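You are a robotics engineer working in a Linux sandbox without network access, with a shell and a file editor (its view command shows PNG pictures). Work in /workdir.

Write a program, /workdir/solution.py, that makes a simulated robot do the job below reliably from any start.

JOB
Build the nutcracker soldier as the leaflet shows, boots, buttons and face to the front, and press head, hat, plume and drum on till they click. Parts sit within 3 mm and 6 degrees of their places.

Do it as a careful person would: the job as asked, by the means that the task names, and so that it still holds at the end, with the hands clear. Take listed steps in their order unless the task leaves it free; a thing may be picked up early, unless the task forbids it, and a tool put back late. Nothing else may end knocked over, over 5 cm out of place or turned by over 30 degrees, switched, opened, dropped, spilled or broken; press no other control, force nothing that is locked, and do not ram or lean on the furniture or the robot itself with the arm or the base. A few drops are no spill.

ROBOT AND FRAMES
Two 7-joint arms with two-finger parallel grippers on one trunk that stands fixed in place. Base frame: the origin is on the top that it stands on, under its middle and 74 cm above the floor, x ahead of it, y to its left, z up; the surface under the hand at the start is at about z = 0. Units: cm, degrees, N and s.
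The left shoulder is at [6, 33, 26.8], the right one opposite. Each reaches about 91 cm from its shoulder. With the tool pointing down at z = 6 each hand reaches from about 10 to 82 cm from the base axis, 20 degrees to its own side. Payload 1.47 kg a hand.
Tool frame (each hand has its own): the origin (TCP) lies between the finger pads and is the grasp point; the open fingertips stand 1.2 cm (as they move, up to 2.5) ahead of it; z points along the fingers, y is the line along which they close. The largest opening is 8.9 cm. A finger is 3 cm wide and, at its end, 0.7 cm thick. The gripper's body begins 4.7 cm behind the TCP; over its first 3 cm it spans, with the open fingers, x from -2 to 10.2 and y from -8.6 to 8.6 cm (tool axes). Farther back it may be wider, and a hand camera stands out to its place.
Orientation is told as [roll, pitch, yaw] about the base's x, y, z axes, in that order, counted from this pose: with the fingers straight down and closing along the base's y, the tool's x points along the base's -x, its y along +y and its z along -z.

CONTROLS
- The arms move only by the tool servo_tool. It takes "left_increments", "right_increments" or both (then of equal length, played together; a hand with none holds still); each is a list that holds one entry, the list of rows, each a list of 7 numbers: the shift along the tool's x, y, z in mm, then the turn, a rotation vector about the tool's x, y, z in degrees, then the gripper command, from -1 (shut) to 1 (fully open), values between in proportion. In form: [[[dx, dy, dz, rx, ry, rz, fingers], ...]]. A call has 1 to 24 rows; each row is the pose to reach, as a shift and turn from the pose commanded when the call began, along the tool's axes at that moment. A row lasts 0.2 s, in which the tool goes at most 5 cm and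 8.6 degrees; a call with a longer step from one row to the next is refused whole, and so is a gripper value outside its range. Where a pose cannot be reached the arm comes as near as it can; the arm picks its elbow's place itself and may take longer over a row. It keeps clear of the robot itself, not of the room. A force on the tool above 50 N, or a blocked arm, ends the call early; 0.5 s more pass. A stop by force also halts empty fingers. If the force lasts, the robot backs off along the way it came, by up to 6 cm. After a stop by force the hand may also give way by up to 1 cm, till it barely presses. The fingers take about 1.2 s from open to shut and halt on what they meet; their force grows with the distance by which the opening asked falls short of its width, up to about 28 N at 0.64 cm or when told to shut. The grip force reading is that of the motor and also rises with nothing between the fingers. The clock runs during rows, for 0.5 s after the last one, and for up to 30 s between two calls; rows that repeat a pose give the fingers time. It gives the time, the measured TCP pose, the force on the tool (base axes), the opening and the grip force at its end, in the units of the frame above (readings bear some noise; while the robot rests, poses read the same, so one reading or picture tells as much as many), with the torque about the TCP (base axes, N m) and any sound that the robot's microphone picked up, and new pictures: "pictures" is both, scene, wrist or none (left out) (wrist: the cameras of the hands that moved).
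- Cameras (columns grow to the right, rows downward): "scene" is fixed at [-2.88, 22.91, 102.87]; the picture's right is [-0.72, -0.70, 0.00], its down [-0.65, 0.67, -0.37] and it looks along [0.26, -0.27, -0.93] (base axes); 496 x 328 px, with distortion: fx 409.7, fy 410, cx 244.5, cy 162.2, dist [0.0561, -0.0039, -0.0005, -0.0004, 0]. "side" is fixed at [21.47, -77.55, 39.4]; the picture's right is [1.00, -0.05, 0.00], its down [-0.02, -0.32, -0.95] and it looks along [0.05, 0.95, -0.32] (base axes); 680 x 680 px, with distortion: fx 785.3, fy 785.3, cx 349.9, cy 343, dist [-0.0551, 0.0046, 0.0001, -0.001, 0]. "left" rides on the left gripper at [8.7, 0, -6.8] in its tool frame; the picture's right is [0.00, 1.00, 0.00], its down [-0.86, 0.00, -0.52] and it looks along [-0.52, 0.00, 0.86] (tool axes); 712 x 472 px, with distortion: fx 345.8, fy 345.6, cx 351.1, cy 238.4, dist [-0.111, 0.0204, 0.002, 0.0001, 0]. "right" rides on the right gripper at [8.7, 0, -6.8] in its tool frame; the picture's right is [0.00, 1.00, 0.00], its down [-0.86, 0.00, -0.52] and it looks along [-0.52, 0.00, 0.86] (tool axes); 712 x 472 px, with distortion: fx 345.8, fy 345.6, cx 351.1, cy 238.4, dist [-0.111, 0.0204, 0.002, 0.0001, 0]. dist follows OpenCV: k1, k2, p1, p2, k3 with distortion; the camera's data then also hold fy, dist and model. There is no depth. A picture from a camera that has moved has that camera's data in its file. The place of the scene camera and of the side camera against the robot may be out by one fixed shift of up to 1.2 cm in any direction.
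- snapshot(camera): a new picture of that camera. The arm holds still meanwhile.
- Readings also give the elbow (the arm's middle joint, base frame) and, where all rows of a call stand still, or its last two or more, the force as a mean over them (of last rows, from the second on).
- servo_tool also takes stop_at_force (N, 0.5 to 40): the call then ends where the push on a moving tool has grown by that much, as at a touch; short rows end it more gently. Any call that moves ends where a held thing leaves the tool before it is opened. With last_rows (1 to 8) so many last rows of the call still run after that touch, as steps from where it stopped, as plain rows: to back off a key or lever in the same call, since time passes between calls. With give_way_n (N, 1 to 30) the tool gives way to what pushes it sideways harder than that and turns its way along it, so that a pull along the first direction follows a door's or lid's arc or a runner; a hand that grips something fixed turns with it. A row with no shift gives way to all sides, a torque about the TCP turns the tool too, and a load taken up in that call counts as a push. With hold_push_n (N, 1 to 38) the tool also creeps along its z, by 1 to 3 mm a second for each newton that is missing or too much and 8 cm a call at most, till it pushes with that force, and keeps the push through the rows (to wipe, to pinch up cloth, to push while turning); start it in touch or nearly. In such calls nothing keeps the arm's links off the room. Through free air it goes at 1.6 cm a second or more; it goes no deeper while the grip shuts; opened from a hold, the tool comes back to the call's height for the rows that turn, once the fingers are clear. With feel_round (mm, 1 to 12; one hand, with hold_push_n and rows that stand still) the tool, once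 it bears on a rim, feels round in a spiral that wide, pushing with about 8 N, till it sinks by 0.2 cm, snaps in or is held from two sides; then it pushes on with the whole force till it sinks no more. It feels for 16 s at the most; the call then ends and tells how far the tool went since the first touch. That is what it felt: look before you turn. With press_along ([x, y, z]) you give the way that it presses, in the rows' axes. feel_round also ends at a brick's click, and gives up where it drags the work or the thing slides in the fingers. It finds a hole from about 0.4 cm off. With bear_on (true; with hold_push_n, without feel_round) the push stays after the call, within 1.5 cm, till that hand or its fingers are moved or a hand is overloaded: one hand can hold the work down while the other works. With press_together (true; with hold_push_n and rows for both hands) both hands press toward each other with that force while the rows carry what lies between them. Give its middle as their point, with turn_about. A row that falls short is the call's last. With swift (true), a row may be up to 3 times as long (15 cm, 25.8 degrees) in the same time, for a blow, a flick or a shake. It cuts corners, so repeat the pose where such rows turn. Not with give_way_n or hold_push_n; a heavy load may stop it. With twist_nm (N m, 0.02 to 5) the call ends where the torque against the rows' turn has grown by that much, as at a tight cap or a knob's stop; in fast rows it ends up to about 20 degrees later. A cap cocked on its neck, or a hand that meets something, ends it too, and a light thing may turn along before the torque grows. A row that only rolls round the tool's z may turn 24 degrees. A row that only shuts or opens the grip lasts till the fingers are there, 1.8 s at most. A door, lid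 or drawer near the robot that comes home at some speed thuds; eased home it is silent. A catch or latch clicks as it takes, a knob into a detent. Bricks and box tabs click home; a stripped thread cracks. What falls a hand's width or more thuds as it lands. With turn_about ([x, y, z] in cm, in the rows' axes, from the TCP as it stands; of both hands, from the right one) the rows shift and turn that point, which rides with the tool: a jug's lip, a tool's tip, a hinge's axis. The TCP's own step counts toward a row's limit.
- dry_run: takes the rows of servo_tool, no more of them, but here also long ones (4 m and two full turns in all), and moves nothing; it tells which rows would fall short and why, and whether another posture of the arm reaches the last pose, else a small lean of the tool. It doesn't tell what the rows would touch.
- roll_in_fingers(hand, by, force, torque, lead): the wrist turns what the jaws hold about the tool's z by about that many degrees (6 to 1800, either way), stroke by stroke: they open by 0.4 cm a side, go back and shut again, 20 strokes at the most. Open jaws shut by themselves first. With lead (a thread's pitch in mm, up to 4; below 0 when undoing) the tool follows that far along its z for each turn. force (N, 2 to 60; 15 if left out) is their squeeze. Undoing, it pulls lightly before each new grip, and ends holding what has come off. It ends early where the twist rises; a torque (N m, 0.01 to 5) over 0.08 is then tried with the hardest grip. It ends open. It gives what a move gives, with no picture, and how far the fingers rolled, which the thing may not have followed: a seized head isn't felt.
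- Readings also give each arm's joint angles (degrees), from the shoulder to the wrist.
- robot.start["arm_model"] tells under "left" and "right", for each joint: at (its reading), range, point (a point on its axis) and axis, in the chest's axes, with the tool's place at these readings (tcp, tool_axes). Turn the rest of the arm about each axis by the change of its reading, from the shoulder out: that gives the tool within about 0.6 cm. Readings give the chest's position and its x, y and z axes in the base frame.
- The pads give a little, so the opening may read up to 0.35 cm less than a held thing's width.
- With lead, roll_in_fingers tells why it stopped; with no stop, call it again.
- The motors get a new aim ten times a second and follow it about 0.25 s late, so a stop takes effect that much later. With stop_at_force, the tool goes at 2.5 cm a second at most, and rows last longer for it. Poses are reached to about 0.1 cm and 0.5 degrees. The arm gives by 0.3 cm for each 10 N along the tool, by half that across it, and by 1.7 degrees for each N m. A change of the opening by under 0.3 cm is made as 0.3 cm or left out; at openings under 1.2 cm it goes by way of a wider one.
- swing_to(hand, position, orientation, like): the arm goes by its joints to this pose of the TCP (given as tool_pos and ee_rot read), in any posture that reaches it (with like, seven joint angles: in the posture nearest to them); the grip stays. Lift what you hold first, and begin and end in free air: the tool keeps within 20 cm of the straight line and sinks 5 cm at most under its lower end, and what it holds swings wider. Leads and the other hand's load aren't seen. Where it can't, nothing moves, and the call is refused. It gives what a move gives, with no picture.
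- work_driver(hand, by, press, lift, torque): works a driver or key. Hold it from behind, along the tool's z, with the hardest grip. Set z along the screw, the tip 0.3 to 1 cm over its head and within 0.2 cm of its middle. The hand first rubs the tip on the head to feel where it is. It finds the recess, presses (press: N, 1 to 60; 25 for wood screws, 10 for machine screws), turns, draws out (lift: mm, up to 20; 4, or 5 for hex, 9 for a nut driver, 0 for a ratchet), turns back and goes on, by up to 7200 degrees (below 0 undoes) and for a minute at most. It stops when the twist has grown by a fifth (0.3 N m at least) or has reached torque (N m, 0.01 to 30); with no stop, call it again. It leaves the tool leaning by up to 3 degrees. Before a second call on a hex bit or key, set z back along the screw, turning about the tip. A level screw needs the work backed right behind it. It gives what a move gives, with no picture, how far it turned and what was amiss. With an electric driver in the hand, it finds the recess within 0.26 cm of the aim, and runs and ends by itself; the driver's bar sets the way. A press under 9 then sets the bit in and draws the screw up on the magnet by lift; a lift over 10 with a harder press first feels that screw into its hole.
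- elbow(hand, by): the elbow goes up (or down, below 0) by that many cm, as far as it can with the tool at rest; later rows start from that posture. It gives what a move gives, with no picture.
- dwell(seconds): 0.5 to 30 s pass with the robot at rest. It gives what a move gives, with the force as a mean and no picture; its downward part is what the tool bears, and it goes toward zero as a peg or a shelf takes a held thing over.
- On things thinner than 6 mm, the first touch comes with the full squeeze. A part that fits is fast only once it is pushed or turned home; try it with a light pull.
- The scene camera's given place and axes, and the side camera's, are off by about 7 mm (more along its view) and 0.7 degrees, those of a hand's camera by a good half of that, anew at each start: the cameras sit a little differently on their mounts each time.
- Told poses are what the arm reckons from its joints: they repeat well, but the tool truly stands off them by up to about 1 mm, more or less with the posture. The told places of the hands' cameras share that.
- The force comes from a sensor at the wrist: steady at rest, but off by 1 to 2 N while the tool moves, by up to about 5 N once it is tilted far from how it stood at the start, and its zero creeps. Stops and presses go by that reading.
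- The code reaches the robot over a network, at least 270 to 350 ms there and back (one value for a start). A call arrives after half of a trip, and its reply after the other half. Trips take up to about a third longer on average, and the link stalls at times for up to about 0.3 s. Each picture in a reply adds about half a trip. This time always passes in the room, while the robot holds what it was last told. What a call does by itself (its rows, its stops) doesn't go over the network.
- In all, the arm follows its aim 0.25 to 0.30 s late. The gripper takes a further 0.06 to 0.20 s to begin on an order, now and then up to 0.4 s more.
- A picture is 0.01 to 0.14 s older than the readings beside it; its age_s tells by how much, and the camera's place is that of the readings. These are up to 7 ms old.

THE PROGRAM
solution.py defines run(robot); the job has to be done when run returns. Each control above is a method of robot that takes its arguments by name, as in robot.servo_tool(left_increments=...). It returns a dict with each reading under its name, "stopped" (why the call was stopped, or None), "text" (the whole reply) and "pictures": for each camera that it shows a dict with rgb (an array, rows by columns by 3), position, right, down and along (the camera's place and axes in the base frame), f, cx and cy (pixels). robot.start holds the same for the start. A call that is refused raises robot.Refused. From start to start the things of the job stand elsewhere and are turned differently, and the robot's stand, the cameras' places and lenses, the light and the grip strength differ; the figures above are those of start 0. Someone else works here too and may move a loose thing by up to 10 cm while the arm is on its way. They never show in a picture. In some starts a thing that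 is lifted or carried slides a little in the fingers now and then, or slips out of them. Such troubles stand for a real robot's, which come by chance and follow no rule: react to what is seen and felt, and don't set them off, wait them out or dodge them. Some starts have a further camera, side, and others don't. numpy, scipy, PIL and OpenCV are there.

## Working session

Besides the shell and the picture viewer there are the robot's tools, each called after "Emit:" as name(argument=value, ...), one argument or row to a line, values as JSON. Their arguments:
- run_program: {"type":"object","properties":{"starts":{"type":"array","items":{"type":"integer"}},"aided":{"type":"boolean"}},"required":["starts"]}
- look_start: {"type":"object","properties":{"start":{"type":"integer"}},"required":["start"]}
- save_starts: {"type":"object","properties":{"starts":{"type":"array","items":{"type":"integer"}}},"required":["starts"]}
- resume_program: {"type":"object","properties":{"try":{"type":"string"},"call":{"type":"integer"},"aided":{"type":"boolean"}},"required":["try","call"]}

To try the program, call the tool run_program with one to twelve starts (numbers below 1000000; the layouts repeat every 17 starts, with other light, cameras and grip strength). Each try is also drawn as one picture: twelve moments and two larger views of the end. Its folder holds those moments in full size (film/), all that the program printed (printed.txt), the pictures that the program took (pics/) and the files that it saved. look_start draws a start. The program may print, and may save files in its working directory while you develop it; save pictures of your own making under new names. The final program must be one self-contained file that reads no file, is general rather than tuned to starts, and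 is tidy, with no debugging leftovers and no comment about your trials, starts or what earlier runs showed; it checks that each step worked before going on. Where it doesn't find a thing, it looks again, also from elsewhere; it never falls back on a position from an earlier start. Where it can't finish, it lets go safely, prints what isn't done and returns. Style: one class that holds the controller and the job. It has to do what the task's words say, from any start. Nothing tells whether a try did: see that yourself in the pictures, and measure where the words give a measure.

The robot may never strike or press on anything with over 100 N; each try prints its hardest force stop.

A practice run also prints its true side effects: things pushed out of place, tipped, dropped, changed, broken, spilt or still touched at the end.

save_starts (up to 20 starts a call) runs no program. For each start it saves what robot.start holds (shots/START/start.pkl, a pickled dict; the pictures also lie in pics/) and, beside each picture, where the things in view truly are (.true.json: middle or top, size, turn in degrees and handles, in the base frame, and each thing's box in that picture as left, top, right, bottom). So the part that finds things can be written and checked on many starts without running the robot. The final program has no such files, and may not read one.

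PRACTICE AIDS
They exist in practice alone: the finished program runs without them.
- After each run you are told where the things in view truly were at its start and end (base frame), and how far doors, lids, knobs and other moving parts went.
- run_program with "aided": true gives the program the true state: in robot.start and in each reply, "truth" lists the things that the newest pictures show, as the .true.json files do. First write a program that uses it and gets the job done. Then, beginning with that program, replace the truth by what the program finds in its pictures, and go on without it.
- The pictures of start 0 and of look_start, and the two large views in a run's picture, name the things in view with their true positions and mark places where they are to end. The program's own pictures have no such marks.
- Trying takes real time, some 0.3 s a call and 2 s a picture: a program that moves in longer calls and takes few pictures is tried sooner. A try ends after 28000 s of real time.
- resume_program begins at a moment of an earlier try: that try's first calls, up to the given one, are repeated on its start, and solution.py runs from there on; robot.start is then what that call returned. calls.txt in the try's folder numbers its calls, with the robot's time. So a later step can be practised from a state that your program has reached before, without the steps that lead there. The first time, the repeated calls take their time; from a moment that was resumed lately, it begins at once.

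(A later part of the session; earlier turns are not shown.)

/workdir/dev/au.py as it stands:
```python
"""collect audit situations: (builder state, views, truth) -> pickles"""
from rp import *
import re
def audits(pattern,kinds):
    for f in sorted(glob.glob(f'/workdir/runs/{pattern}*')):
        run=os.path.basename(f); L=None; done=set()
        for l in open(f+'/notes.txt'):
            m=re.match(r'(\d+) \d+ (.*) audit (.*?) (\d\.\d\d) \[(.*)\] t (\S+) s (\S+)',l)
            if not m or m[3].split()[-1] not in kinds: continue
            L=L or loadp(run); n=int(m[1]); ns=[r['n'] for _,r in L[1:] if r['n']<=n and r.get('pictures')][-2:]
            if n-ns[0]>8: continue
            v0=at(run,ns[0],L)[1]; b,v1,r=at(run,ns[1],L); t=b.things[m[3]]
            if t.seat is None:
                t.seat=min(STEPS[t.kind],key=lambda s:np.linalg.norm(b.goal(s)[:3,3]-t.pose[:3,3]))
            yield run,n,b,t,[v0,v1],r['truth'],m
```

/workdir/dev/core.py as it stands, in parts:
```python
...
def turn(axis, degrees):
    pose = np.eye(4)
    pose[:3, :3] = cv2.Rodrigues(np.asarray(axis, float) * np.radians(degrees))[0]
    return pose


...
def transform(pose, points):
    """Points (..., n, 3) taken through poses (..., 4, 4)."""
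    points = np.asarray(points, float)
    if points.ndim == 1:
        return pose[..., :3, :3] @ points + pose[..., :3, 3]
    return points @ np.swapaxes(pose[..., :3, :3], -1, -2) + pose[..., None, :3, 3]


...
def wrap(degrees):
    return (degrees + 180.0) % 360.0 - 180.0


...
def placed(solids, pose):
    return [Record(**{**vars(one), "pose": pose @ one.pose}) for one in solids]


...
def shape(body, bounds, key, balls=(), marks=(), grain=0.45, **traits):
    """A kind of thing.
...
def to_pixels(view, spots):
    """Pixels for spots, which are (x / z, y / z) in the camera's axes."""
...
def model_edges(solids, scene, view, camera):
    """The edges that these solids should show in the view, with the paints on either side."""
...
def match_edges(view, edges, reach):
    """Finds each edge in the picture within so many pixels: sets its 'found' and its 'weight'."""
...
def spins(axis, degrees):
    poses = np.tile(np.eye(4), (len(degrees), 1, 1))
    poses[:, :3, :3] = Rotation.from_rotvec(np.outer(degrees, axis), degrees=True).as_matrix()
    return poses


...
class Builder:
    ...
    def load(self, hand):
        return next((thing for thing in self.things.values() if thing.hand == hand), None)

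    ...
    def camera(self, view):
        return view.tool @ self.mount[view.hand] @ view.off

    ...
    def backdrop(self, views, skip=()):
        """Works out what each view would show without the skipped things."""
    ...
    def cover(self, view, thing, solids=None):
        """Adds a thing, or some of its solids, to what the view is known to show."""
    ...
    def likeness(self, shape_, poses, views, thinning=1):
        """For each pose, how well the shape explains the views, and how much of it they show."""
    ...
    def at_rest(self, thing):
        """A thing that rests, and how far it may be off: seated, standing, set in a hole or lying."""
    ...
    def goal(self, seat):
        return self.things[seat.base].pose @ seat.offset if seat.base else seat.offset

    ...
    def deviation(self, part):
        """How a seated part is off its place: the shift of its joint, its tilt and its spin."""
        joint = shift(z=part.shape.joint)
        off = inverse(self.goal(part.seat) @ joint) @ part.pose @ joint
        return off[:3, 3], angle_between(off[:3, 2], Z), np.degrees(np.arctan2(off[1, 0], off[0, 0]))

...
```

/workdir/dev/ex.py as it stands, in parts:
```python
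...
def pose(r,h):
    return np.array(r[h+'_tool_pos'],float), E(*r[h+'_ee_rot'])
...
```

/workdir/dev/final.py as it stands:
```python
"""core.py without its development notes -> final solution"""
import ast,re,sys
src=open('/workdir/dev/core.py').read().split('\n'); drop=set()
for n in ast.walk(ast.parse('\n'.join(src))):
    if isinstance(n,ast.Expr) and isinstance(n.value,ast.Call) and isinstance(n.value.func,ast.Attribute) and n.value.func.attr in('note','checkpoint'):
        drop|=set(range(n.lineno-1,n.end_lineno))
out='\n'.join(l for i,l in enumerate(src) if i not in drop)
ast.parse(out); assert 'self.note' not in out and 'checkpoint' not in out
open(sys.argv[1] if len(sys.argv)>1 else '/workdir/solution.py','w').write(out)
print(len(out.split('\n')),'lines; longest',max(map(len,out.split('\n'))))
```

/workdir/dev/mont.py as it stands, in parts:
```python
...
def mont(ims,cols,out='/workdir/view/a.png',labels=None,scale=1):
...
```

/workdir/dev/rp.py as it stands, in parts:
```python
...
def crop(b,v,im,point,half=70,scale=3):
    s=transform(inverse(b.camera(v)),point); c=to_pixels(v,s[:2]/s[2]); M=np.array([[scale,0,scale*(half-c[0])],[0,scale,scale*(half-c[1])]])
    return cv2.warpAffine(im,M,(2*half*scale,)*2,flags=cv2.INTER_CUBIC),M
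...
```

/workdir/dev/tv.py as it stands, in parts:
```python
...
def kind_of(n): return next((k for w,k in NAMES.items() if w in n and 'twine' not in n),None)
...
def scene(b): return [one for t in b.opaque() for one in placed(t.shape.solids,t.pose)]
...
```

```bash
cd /workdir/dev; export OMP_NUM_THREADS=1 OPENBLAS_NUM_THREADS=1; cat > q20.py <<'E'
from au import *
want={('019_start0',128),('019_start3',297),('019_start3',307),('014_start15',238),('019_start6',331)}
ims=[];lab=[]
for run,n,b,t,V,T,m in (x for p in sorted({w[0] for w in want}) for x in audits(p,['leg'])):
    if (run,n) not in want or abs(float(m[7]))<5: continue
    b.backdrop(V); b.fit([b.at_rest(b.things['plinth'])],V,(8,4,2)); g=b.goal(t.seat)
    for s in (0,float(m[7])):
      for re_ in ((5,3,2),(3,2)):
        t.pose=g@turn(Z,s); r=b.at_rest(t); sh=b.fit([r],V,re_); print(run,n,s,re_,'-> %.1f'%b.deviation(t)[2],'share %.2f score %.0f'%(sh[0],r.score))
      for v in V:
        c=transform(g,(0,-1,2)); im,M=crop(b,v,(255*(v.rgb/255)**.6).astype('u1'),c,32,5)
        e=model_edges(placed(t.shape.solids,t.pose),scene(b)+v.robot,v,b.camera(v)); match_edges(v,e,2); miss=np.abs(((e.found-e.spots)*e.across).sum(1))*v.focal[0]
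        for p,ok in zip(to_pixels(v,e.spots)@M[:,:2].T+M[:,2],(miss<1.2)&(e.weight>.2)): cv2.circle(im,(int(p[0]),int(p[1])),2,(0,255,255) if ok else (255,0,0),-1)
        ims.append(im); lab.append('%s %d %.0f'%(run[4:],n,s))
mont(ims[:16],4,labels=lab)
E
python q20.py
```

```text
014_start15 238 0 (5, 3, 2) -> 1.5 share 0.74 score 64
014_start15 238 0 (3, 2) -> 1.7 share 0.77 score 67
014_start15 238 48.7 (5, 3, 2) -> 40.5 share 0.71 score 60
014_start15 238 48.7 (3, 2) -> 50.7 share 0.76 score 68
019_start0 128 0 (5, 3, 2) -> -1.9 share 0.80 score 201
019_start0 128 0 (3, 2) -> -1.3 share 0.80 score 200
019_start0 128 9.6 (5, 3, 2) -> 8.8 share 0.79 score 201
019_start0 128 9.6 (3, 2) -> 9.7 share 0.81 score 208
019_start3 297 0 (5, 3, 2) -> -1.6 share 0.84 score 87
019_start3 297 0 (3, 2) -> -1.6 share 0.85 score 88
019_start3 297 -33.7 (5, 3, 2) -> -34.6 share 0.88 score 86
019_start3 297 -33.7 (3, 2) -> -34.5 share 0.91 score 91
019_start3 307 0 (5, 3, 2) -> -0.1 share 0.92 score 103
019_start3 307 0 (3, 2) -> -0.1 share 0.92 score 105
019_start3 307 61.4 (5, 3, 2) -> 65.1 share 0.90 score 107
019_start3 307 61.4 (3, 2) -> 63.1 share 0.87 score 102
019_start6 331 0 (5, 3, 2) -> -0.2 share 0.82 score 87
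019_start6 331 0 (3, 2) -> -0.1 share 0.82 score 87
019_start6 331 -6.2 (5, 3, 2) -> -0.8 share 0.83 score 88
019_start6 331 -6.2 (3, 2) -> -2.9 share 0.84 score 94
```

View /workdir/view/a.png

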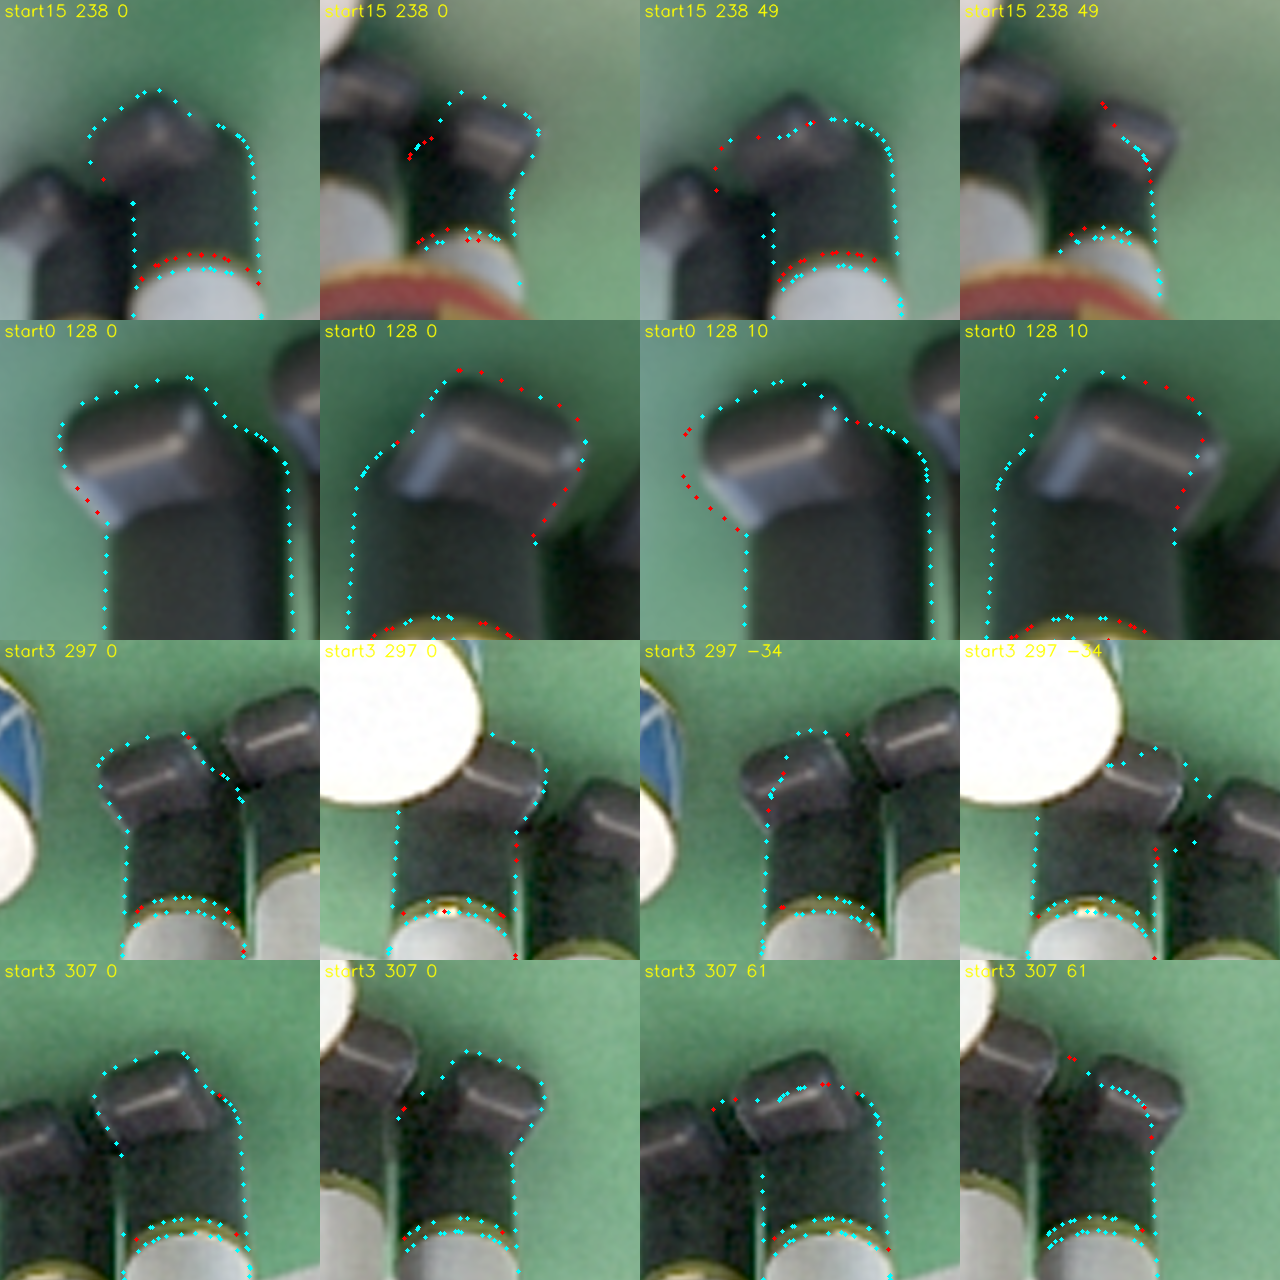

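```bash
cd /workdir/dev; export OMP_NUM_THREADS=1 OPENBLAS_NUM_THREADS=1; cat > q21.py <<'E'
from au import *
out=[]
for run,n,b,t,V,T,m in (x for p in sys.argv[1:] for x in audits(p,['leg','head'])):
    Q=[q for q in T if kind_of(q['name'])==t.kind]
    if not Q: continue
    q=min(Q,key=lambda q:np.linalg.norm(np.array(q['centre'])-transform(t.pose,(0,-.5,4.8))))
    b.backdrop(V); b.fit([b.at_rest(b.things['plinth'])],V,(8,4,2)); g=b.goal(t.seat); true=wrap(q['yaw']-np.degrees(np.arctan2(g[1,0],g[0,0])))
    t.pose=g; b.fit([b.at_rest(t)],V,(8,4,2)); p=t.pose@turn(Z,-b.deviation(t)[2])
    b.backdrop(V,skip=[t.name])
    for v in V: b.cover(v,t,t.shape.body)
    A=np.arange(-180,180,3.); me,ar=b.likeness(t.shape.marks,p@spins(Z,A),V); me=ndimage.gaussian_filter1d(me,.7,mode='wrap'); C=[]
    for a in list(range(-72,73,9))+[true]:
        t.pose=p@turn(Z,a); r=b.at_rest(t); b.fit([r],V,(5,3,2)); s=b.deviation(t)[2]; E=[]
        for v in V:
            for mk,so in enumerate((t.shape.body,t.shape.solids[len(t.shape.body):])):
                e=model_edges(placed(so,t.pose),scene(b)+v.robot,v,b.camera(v))
                if len(e.spots)<1: continue
                match_edges(v,e,2); E.append(np.column_stack([np.abs(((e.found-e.spots)*e.across).sum(1))*v.focal[0],e.weight,np.full(len(e.spots),mk)]))
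        C.append(dict(a=a,s=s,score=r.score,E=np.vstack(E),col=np.interp(s,A,me)))
    out.append(dict(run=run,n=n,tag=m[2],kind=t.kind,true=true,C=C,me=me,ar=ar))
pickle.dump(out,open('/tmp/spin%s.pkl'%sys.argv[1],'wb'))
E
time (python q21.py 019 & python q21.py 014; wait)
```

```text
real	3m43.621s
user	7m5.599s
sys	0m2.172s
```

```bash
cd /workdir/dev; cat > q22.py <<'E'
import pickle,numpy as np
D=pickle.load(open('/tmp/spin019.pkl','rb'))+pickle.load(open('/tmp/spin014.pkl','rb'))
D=[d for d in D if abs(d['true'])<60]
def ev(name,f,kind):
    err=[];marg=[]
    for d in D:
        if d['kind']!=kind: continue
        s=np.array([f(c,d) for c in d['C']]); e=np.array([c['s']-d['true'] for c in d['C']]); err.append(e[s.argmax()])
    err=np.abs(err); print('%-28s %s n%d  >3: %d >5: %d >12: %d rms(ok) %.2f'%(name,kind,len(err),(err>3).sum(),(err>5).sum(),(err>12).sum(),np.sqrt(np.mean(err[err<5]**2))))
hit=lambda E:(E[:,0]<1.2)&(E[:,1]>.2)
soft=lambda E,w=1.0,p=1:E[:,1]**p*np.exp(-(E[:,0]/w)**2)
for kind in('leg','head'):
    ev('score',lambda c,d:c['score'],kind)
    ev('hit',lambda c,d:(1.5*hit(c['E'])-.5).sum(),kind)
    for k in (.2,.35,.5):
        for w,p in((1,1),(1.5,1),(1.5,2)):
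            ev('soft k%.2f w%.1f p%d'%(k,w,p),lambda c,d:(soft(c['E'],w,p)-k).sum(),kind)
    for l in(.02,.05,.1,.2,.5):
        ev('score+%.2f col'%l,lambda c,d:c['score']+l*c['col'],kind)
        ev('soft+%.2f col'%l,lambda c,d:1.5*(soft(c['E'],1.5,1)-.33).sum()+l*c['col'],kind)
print([ (int(d['me'].max()),int(np.median(d['me']))) for d in D[:20]])
E
python q22.py
```

```text
score                        leg n132  >3: 28 >5: 21 >12: 15 rms(ok) 1.38
hit                          leg n132  >3: 29 >5: 22 >12: 19 rms(ok) 1.43
soft k0.20 w1.0 p1           leg n132  >3: 13 >5: 5 >12: 2 rms(ok) 1.49
soft k0.20 w1.5 p1           leg n132  >3: 18 >5: 7 >12: 2 rms(ok) 1.62
soft k0.20 w1.5 p2           leg n132  >3: 15 >5: 4 >12: 1 rms(ok) 1.61
soft k0.35 w1.0 p1           leg n132  >3: 10 >5: 3 >12: 1 rms(ok) 1.45
soft k0.35 w1.5 p1           leg n132  >3: 13 >5: 4 >12: 1 rms(ok) 1.55
soft k0.35 w1.5 p2           leg n132  >3: 11 >5: 3 >12: 1 rms(ok) 1.52
soft k0.50 w1.0 p1           leg n132  >3: 8 >5: 2 >12: 1 rms(ok) 1.43
soft k0.50 w1.5 p1           leg n132  >3: 8 >5: 1 >12: 0 rms(ok) 1.45
soft k0.50 w1.5 p2           leg n132  >3: 9 >5: 1 >12: 0 rms(ok) 1.51
score+0.02 col               leg n132  >3: 22 >5: 14 >12: 8 rms(ok) 1.42
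soft+0.02 col                leg n132  >3: 11 >5: 2 >12: 1 rms(ok) 1.55
score+0.05 col               leg n132  >3: 16 >5: 8 >12: 3 rms(ok) 1.44
soft+0.05 col                leg n132  >3: 10 >5: 1 >12: 0 rms(ok) 1.51
score+0.10 col               leg n132  >3: 12 >5: 4 >12: 2 rms(ok) 1.46
soft+0.10 col                leg n132  >3: 9 >5: 2 >12: 0 rms(ok) 1.46
score+0.20 col               leg n132  >3: 9 >5: 3 >12: 1 rms(ok) 1.42
soft+0.20 col                leg n132  >3: 9 >5: 2 >12: 0 rms(ok) 1.46
score+0.50 col               leg n132  >3: 10 >5: 3 >12: 1 rms(ok) 1.51
soft+0.50 col                leg n132  >3: 9 >5: 2 >12: 0 rms(ok) 1.55
score                        head n79  >3: 10 >5: 8 >12: 4 rms(ok) 0.77
hit                          head n79  >3: 8 >5: 7 >12: 5 rms(ok) 0.62
soft k0.20 w1.0 p1           head n79  >3: 11 >5: 11 >12: 7 rms(ok) 0.37
soft k0.20 w1.5 p1           head n79  >3: 10 >5: 10 >12: 6 rms(ok) 0.39
soft k0.20 w1.5 p2           head n79  >3: 12 >5: 11 >12: 6 rms(ok) 0.71
soft k0.35 w1.0 p1           head n79  >3: 8 >5: 8 >12: 5 rms(ok) 0.40
soft k0.35 w1.5 p1           head n79  >3: 9 >5: 9 >12: 6 rms(ok) 0.39
soft k0.35 w1.5 p2           head n79  >3: 10 >5: 10 >12: 6 rms(ok) 0.39
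soft k0.50 w1.0 p1           head n79  >3: 7 >5: 7 >12: 4 rms(ok) 0.40
soft k0.50 w1.5 p1           head n79  >3: 7 >5: 7 >12: 5 rms(ok) 0.40
soft k0.50 w1.5 p2           head n79  >3: 8 >5: 8 >12: 4 rms(ok) 0.39
score+0.02 col               head n79  >3: 8 >5: 6 >12: 3 rms(ok) 0.76
soft+0.02 col                head n79  >3: 4 >5: 4 >12: 3 rms(ok) 0.39
score+0.05 col               head n79  >3: 3 >5: 3 >12: 2 rms(ok) 0.37
soft+0.05 col                head n79  >3: 2 >5: 2 >12: 2 rms(ok) 0.40
score+0.10 col               head n79  >3: 2 >5: 2 >12: 2 rms(ok) 0.37
soft+0.10 col                head n79  >3: 2 >5: 2 >12: 2 rms(ok) 0.40
score+0.20 col               head n79  >3: 2 >5: 2 >12: 2 rms(ok) 0.37
soft+0.20 col                head n79  >3: 2 >5: 2 >12: 2 rms(ok) 0.40
score+0.50 col               head n79  >3: 2 >5: 2 >12: 2 rms(ok) 0.37
soft+0.50 col                head n79  >3: 2 >5: 2 >12: 2 rms(ok) 0.39
[(353, -374), (381, -62), (441, -73), (386, -68), (418, -69), (774, -1650), (1385, -2241), (1169, -1747), (818, -2008), (127, -34), (76, -33), (568, -1494), (179, -23), (73, -10), (252, -418), (361, -76), (421, -2003), (1050, -2532), (931, -1974), (771, -2076)]
```

```bash
cd /workdir/dev; wc -l p*.py dev.py final.py; cat mk.sh; cat ed.py; ls /workdir/runs | tail -20
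```

```text
   275 p0_head.py
   431 p0b_shapes.py
    18 p1_class.py
   405 p2_motion.py
   293 p3_vision.py
   351 p4_job.py
   387 p5_do.py
    42 dev.py
    10 final.py
  2212 total
cd /workdir/dev; cat p0_head.py p0b_shapes.py p1_class.py p2_motion.py p3_vision.py p4_job.py p5_do.py > core.py
def sub(f,a,b,n=1):
    s=open(f).read(); assert a in s,(f,a); open(f,'w').write(s.replace(a,b,n))
def between(f,a,b,new):
    s=open(f).read(); i=s.index(a); j=s.index(b,i) if b else len(s); open(f,'w').write(s[:i]+new+s[j:])
014_start4
014_start6
014_start8
014_start9
015_start3
016_start8
017_start2
018_start6
018_start8
019_start0
019_start1
019_start10
019_start11
019_start12
019_start3
019_start5
019_start6
019_start7
019_start8
020_start5
```

```bash
cd /workdir/dev; cat p3_vision.py
```

```text
    # -------------------------------------------------------------------------- seeing

    def view_from(self, hand, picture):
        """A picture of this hand's camera, with what of the robot is in its way."""
        robot = STAND + [one for each in HANDS for one in placed(hand_solids(self.opening(each)), self.tool(each))]
        for each in HANDS:
            for centre in self.arm_balls(each, self.joints(each)[None])[0]:
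                robot += placed([LINK], shift(*centre))
        return Record(hand=hand, tool=self.tool(hand), rgb=picture["rgb"], robot=robot, off=np.eye(4),
                      focal=np.array([picture["f"], picture.get("fy", picture["f"])]),
                      middle=np.array([picture["cx"], picture["cy"]]),
                      distortion=picture.get("dist", [0.0] * 5), costs=None)

    def camera(self, view):
        return view.tool @ self.mount[view.hand] @ view.off

    def opaque(self, skip=()):
        return [thing for thing in self.things.values()
                if thing.pose is not None and thing.name not in skip and thing.name != "glass"]

    def backdrop(self, views, skip=()):
        """Works out what each view would show without the skipped things."""
        for view in views:
            if view.costs is None:
                depth, paint, _ = cast(view.robot, self.camera(view), GRID.reshape(-1, 2))
                view.bare = (np.float32(depth.reshape(GRID.shape[:2]) * in_picture(view, GRID, 1)),
                             np.uint8(paint.reshape(GRID.shape[:2])))
            view.depth, view.behind = view.bare[0].copy(), view.bare[1].copy()
            view.depth[0, 0], view.owner = 0, np.full(GRID.shape[:2], -1, np.int8)
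            for thing in self.opaque(skip):
                self.cover(view, thing)
            if view.costs is None:
                rate_colours(view)

    def cover(self, view, thing, solids=None):
        """Adds a thing, or some of its solids, to what the view is known to show."""
        corners = transform(inverse(self.camera(view)) @ thing.pose, thing.shape.corners)
        cells = (corners[:, :2] / np.maximum(corners[:, 2:], 0.1) - GRID[0, 0]) / GRID_STEP
        (left, top), (right, bottom) = np.maximum([cells.min(0), cells.max(0) + 2], 0).astype(int)
        box = np.s_[top:bottom, left:right]
        if GRID[box].size:
            solids = placed(solids or thing.shape.solids, thing.pose)
            depth, paint, _ = cast(solids, self.camera(view), GRID[box].reshape(-1, 2))
            nearer = (depth < view.depth[box].ravel() - 0.01).reshape(view.depth[box].shape)
            view.depth[box][nearer], view.owner[box][nearer] = depth[nearer.ravel()], THINGS.index(thing.name)
            view.behind[box][nearer] = np.minimum(paint, ANY)[nearer.ravel()]

    def likeness(self, shape_, poses, views, thinning=1):
        """For each pose, how well the shape explains the views, and how much of it they show."""
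        points = transform(poses, shape_.points[::thinning]).astype(np.float32)
        total, shown = np.zeros((2, len(poses)))
        for view in views:
            camera = self.camera(view)
            cells, depth = grid_cells(camera, points)
            gain, free = gain_at(view, shape_.paints[::thinning], cells, depth)
            eyes = transform(inverse(poses), camera[:3, 3])
            facing = np.sum(shape_.normals[::thinning] * (eyes[:, None] - shape_.points[::thinning]), -1)
            facing *= shape_.exposed[((eyes - shape_.points.mean(0)) @ DIRECTIONS.T).argmax(1), ::thinning]
            area = np.maximum(facing, 0) / depth ** 3 * (thinning * (shape_.grain / GRID_STEP) ** 2)
            total += (gain * area).sum(1)
            shown += (free * area).sum(1)
        return total, shown

    def key_spots(self, paints, height, views, region, size=0.0):
        """The places of a region ((x0, x1), (y0, y1)) where paints stand out most at this height."""
        places = np.stack(np.meshgrid(*(np.arange(*span, 0.5) for span in region), [height]), -1)[:, :, 0]
        total = np.zeros(places.shape[:2])
        for view in views:
            cells = grid_cells(self.camera(view), places)
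            total += np.max([gain_at(view, paint, *cells)[0] for paint in paints], axis=0).clip(-0.7)
        total = ndimage.gaussian_filter(total, max(1.5, 0.4 * size))
        peaks = (total == ndimage.maximum_filter(total, 5)) & (total >= min(0.2 * total.max(), total.max()))
        return places[peaks][np.argsort(-total[peaks])[:8], :2]

    def refine_rests(self, shape_, rests, spread, views):
        """Improves rests by random search; gives the poses of the best few that differ."""
        tilts = shape_.tilts if spread[3] else (0, 0)
        rests = np.tile(rests, (1 + 600 // len(rests), 1)).astype(float)
        rests[:, :2] += spread[:2] * self.random.normal(size=(len(rests), 2))
        merit = self.likeness(shape_, resting(shape_, rests), views, 6)[0]
        for keep, scale, thinning in ((14, 1, 6), (10, 0.7, 4), (6, 0.4, 2), (6, 0.3, 2), (4, 0.12, 1)):
            rests = rests[distinct(shape_, resting(shape_, rests), merit, keep)]
            noise = np.insert(self.random.normal(size=(len(rests), 24, 5)), 0, 0, axis=1)
            rests = rests[:, None] + scale * noise * spread
            rests[..., 3] = rests[..., 3].clip(*tilts)
            merit = self.likeness(shape_, resting(shape_, rests.reshape(-1, 5)), views, thinning)[0]
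            merit = merit.reshape(len(rests), -1)
            rests, merit = rests[np.arange(len(rests)), merit.argmax(1)], merit.max(1)
            if scale == 0.4 and shape_.tilts and not shape_.turns_freely:
                rests = np.array([(*rest[:3], np.clip(rest[3] + lean, *tilts), spin)
                                  for rest in rests[np.argsort(-merit)[:2]]
                                  for lean in ((0, -10, 10) if spread[3] else (0,)) for spin in range(0, 360, 10)])
                merit = self.likeness(shape_, resting(shape_, rests), views, thinning)[0]
        return resting(shape_, rests)

    def guesses(self, thing, views, region):
        """Likely poses of a thing in a region, standing, lying or in the rack, the best first."""
        shape_, poses = thing.shape, []
        paints, height = shape_.key
        turns, swivel = ([0], 0) if shape_.turns_freely else (np.arange(0, 360, 20), 15)
        stands = [pose for stand in self.rack_stands(thing) for pose in stand @ spins(Z, turns)]
        if stands and thing.name in ("staff", "plume"):
            merit, shown = self.likeness(shape_, np.array(stands), views)
            if (merit / (shown + 1)).max() > 0.3:
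                return stands[merit.argmax()][None]
        if thing.name == "leaflet":
            rests = product(*(np.arange(*span, 1.5) for span in region), range(-105, -70, 6), [0], [0])
            poses += list(self.refine_rests(shape_, np.array(list(rests)), (0.7, 0.7, 3, 0, 0), views))
        elif thing.name not in ("staff", "plume"):
            size = np.ptp(shape_.corners[:, 0])
            spots = self.key_spots(paints, height, views, region, size)
            rests = np.array([(*spot, heading, 0, 0) for spot in spots for heading in turns])
            wide = max(0.5, size / 7)
            poses += list(self.refine_rests(shape_, rests, (wide, wide, swivel, 0, 0), views))
        if shape_.tilts:
            spots = self.key_spots(paints, max(shape_.width / 2, 1.0), views, region)
            tilts = (65, 90, 110) if np.ptp(shape_.tilts) > 50 else (90,)
            rests = np.array([(*spot, heading, tilt, spin) for spot in spots for heading in range(0, 360, 20)
                              for tilt in tilts for spin in (0, 90, 180, 270)[:len(turns)]])
            poses += list(self.refine_rests(shape_, rests, (0.6, 0.6, 10, 6, 2 * swivel), views))
        poses = np.array(poses + stands + [pose for seat in self.free_seats(thing)
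                                           for pose in self.goal(seat) @ spins(Z, turns)])
        merit = self.likeness(shape_, poses, views)[0]
        best = distinct(shape_, poses, merit, 4)
        return poses[best[merit[best] >= min(0.6 * merit.max(), merit.max())]]

    def choose(self, thing, poses, views):
        """Gives the thing that pose which, once fitted, agrees best in colours and edges.

        Tells whether that agreement is good enough to trust.
        """
        results = []
        for pose in poses:
            self.shift_stack(thing, pose)
            share = self.fit([self.at_rest(thing)], views, (4, 2))[0]
            merit, shown = self.likeness(thing.shape, thing.pose[None], views)
            results.append((merit[0] * share, thing.pose, share > 0.5 and merit[0] > 0.3 * shown[0] + 30))
        _, pose, trusted = max(results, key=lambda result: result[0])
        self.shift_stack(thing, pose)
        return trusted

    def find_spin(self, thing, views, grouping):
        """Fits a part as it is, and turned about its axis to where the colours of its marks show.

        Shadows can look like marks, so the edges decide. Gives the share of them that is found.
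        """
        poses = [thing.pose]
        if thing.shape.marks:
            self.backdrop(views, skip=[thing.name])
            for view in views:
                self.cover(view, thing, thing.shape.body)
            turned = thing.pose @ spins(Z, np.arange(0, 360, 3))
            merit = ndimage.gaussian_filter1d(self.likeness(thing.shape.marks, turned, views)[0], 0.7, mode="wrap")
            least = 0.35 * merit.max() + 0.65 * min(np.median(merit), 0)
            while len(poses) < 13 and merit.max() > least:
                poses.append(turned[merit.argmax()])
                merit[(merit.argmax() + np.arange(-4, 5)) % len(merit)] = -np.inf
        results = []
        for pose in poses:
            self.shift_stack(thing, pose)
            group = grouping(thing)
            share = self.fit([group], views, (5, 3, 2))[0]
            results.append((group.score - 4 * bool(results), share, thing.pose))
        _, share, pose = max(results, key=lambda result: result[0])
        self.shift_stack(thing, pose)
        return share

    def rack_stands(self, thing):
        """The poses in which the rack's holes hold this thing."""
        rack = self.things["rack"].pose
        if rack is None or thing.kind not in RACK_HOLES:
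            return []
        return [rack @ shift(x, *RACK_HOLES[thing.kind]) for x in (-3, 3)]

    def free_seats(self, thing):
        """The seats for this kind of part that are empty and whose base is in place."""
        return [seat for seat in STEPS.get(thing.kind, [])
                if (seat.base == "plinth" or self.things[seat.base].seat)
                and all(other.seat is not seat for other in self.things.values())]

    def stack(self, thing):
        """A thing and all that is seated on it, each base before what it bears."""
        return [thing] + [rider for other in self.things.values() if other.seat and other.seat.base == thing.name
                          for rider in self.stack(other)]

    def shift_stack(self, thing, pose):
        step = pose @ inverse(thing.pose)
        for rider in self.stack(thing):
            rider.pose = step @ rider.pose

    def at_rest(self, thing):
        """A thing that rests, and how far it may be off: seated, standing, set in a hole or lying."""
        middle, axis = transform(thing.pose, (0, 0, thing.shape.height / 2)), thing.pose[:3, 2]
        if thing.seat:
            pivot, slack = thing.pose @ shift(z=thing.shape.joint), thing.shape.play
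        elif abs(axis[2]) > 0.999 and (not thing.shape.tilts or transform(thing.pose, thing.shape.corners)[:, 2].min() < 0.1):
            pivot, slack = shift(*middle), (1, 1, 0.004, 0.03, 0.03, 15)
        elif abs(axis[2]) > 0.97:
            pivot, slack = thing.pose @ shift(z=1.2), (0.2, 0.2, 0.06, 1.5, 1.5, 15)
        else:
            level = unit(np.cross(Z, axis))
            pivot, slack = frame(level, np.cross(axis, level), axis, middle), (0.5, 0.12, 0.5, 2.5, 5, 15)
        return Record(things=self.stack(thing), frame=pivot,
                      slack=np.array(slack) * [1, 1, 1, 1, 1, 0.001 if thing.shape.turns_freely else 1])

    def fit(self, groups, views, reaches, calibrate=False):
        """Fits groups of things to the edges in the views; gives each one's share of edges found.

        The things of a group move as one, with a slack along and about the axes of its frame,
        and the group is given a score, which counts the edges found against those missed.
        With calibrate, each picture and each camera's mount may be slightly off as well.
        """
        count = len(groups)
        frames = ([group.frame for group in groups] + [view.off for view in views]
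                  + [self.mount[hand] for hand in HANDS])
        priors = frames[:count] + [np.eye(4) if calibrate else view.off for view in views] + frames[-2:]
        members = [(g, thing, inverse(group.frame) @ thing.pose)
                   for g, group in enumerate(groups) for thing in group.things]
        for reach in reaches:
            give = 1.0 if calibrate else 1e-3
            stiffness = np.concatenate([*(group.slack for group in groups),
                                        *[give * ARM_SLACK * (0.4 if reach > 4 else 1)] * len(views),
                                        *[give * MOUNT_SLACK] * 2]) ** -2.0
            scene = [one for thing in self.opaque() for one in placed(thing.shape.solids, thing.pose)]
            matches = []
            for (v, view), (g, thing, _) in product(enumerate(views), members):
                edges = model_edges(placed(thing.shape.solids, thing.pose), scene + view.robot, view, self.camera(view))
                if len(edges.spots) >= 8:
                    match_edges(view, edges, reach)
                    edges.points = transform(inverse(frames[g]), edges.points)
                    matches.append((view, edges, (g, count + v, count + len(views) + HANDS.index(view.hand))))
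            for width in np.maximum(reach / np.array([2.5, 4.0, 6.0]), 0.6):
                normal = np.diag(stiffness)
                pull = -stiffness * np.concatenate([untwist(inverse(a) @ b) for a, b in zip(priors, frames)])
                for view, edges, (g, v, m) in matches:
                    rates = edge_rates(view, edges, inverse(view.tool @ frames[m] @ frames[v]) @ frames[g])
                    slots = np.add.outer(6 * np.array([g, v, m]), np.arange(6)).ravel()
                    weight = EDGE_WEIGHT * edges.weight / (1 + (edges.miss / width) ** 2) ** 1.5
                    normal[np.ix_(slots, slots)] += rates.T @ (weight[:, None] * rates)
                    pull[slots] += rates.T @ (weight * edges.miss)
                steps = np.linalg.solve(normal, pull).reshape(-1, 6)
                frames = [pose @ twist(step) for pose, step in zip(frames, steps)]
            for g, thing, offset in members:
                thing.pose = frames[g] @ offset
            if calibrate:
                self.mount.update(zip(HANDS, frames[-2:]))
                for view, pose in zip(views, frames[count:]):
                    view.off = pose
        hits = [[] for _ in groups]
        for _, edges, (g, _, _) in matches:
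            hits[g].extend((np.abs(edges.miss) < 1.2) & (edges.weight > 0.2))
        for group, each in zip(groups, hits):
            group.score = 1.5 * sum(each) - 0.5 * len(each)
        return [np.mean(each) if len(each) > 12 else 0.0 for each in hits]

    def find_all(self, views):
        """Finds every thing in the survey views, and with that the true mounts of the cameras."""
        self.backdrop(views)
        for thing in self.things.values():
            poses = self.guesses(thing, views, REGIONS.get(thing.name, PARTS_REGION))
            thing.pose, thing.views = poses[0], list(views)
            if thing.name == "leaflet":
                slabs = [self.things["rack"], self.things["plinth"]]
                self.fit([self.at_rest(slab) for slab in slabs], views, (10, 7, 5, 3), calibrate=True)
                self.fit([self.at_rest(thing)], views, (8, 5, 3))
                self.backdrop(views, skip=("rack", "plinth"))
                for slab in slabs:
                    self.face_right_way(slab, views)
                self.backdrop(views)
            elif thing.name != "glass":
                thing.lost = bool(thing.shape.tilts) and not self.choose(thing, poses, views)
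                for view in views:
                    self.cover(view, thing)
        for thing in self.things.values():
            if thing.kind in STEPS:
                self.find_spin(thing, views, self.at_rest)
        self.calibrate(views, (3, 2))

    def calibrate(self, views, reaches):
        """Fits the mounts of the cameras together with the places of the things."""
        known = [thing for thing in self.things.values() if thing.name not in REGIONS and not thing.lost]
        self.fit([self.at_rest(thing) for thing in known], views, reaches, calibrate=True)

    def face_right_way(self, thing, views):
        """Tells a slab from the same turned by half a turn, by its holes and what stands in them."""
        poses = thing.pose @ spins(Z, [0, 180])
        if thing.name == "rack":
            merit = [self.likeness(SHAPES["staff"], pose @ [shift(x, 7, 0.5) for x in (-3, 3)], views)[0].max()
                     for pose in poses]
        else:
            merit = self.likeness(thing.shape.marks, poses, views)[0]
        thing.pose = poses[np.argmax(merit)]
```

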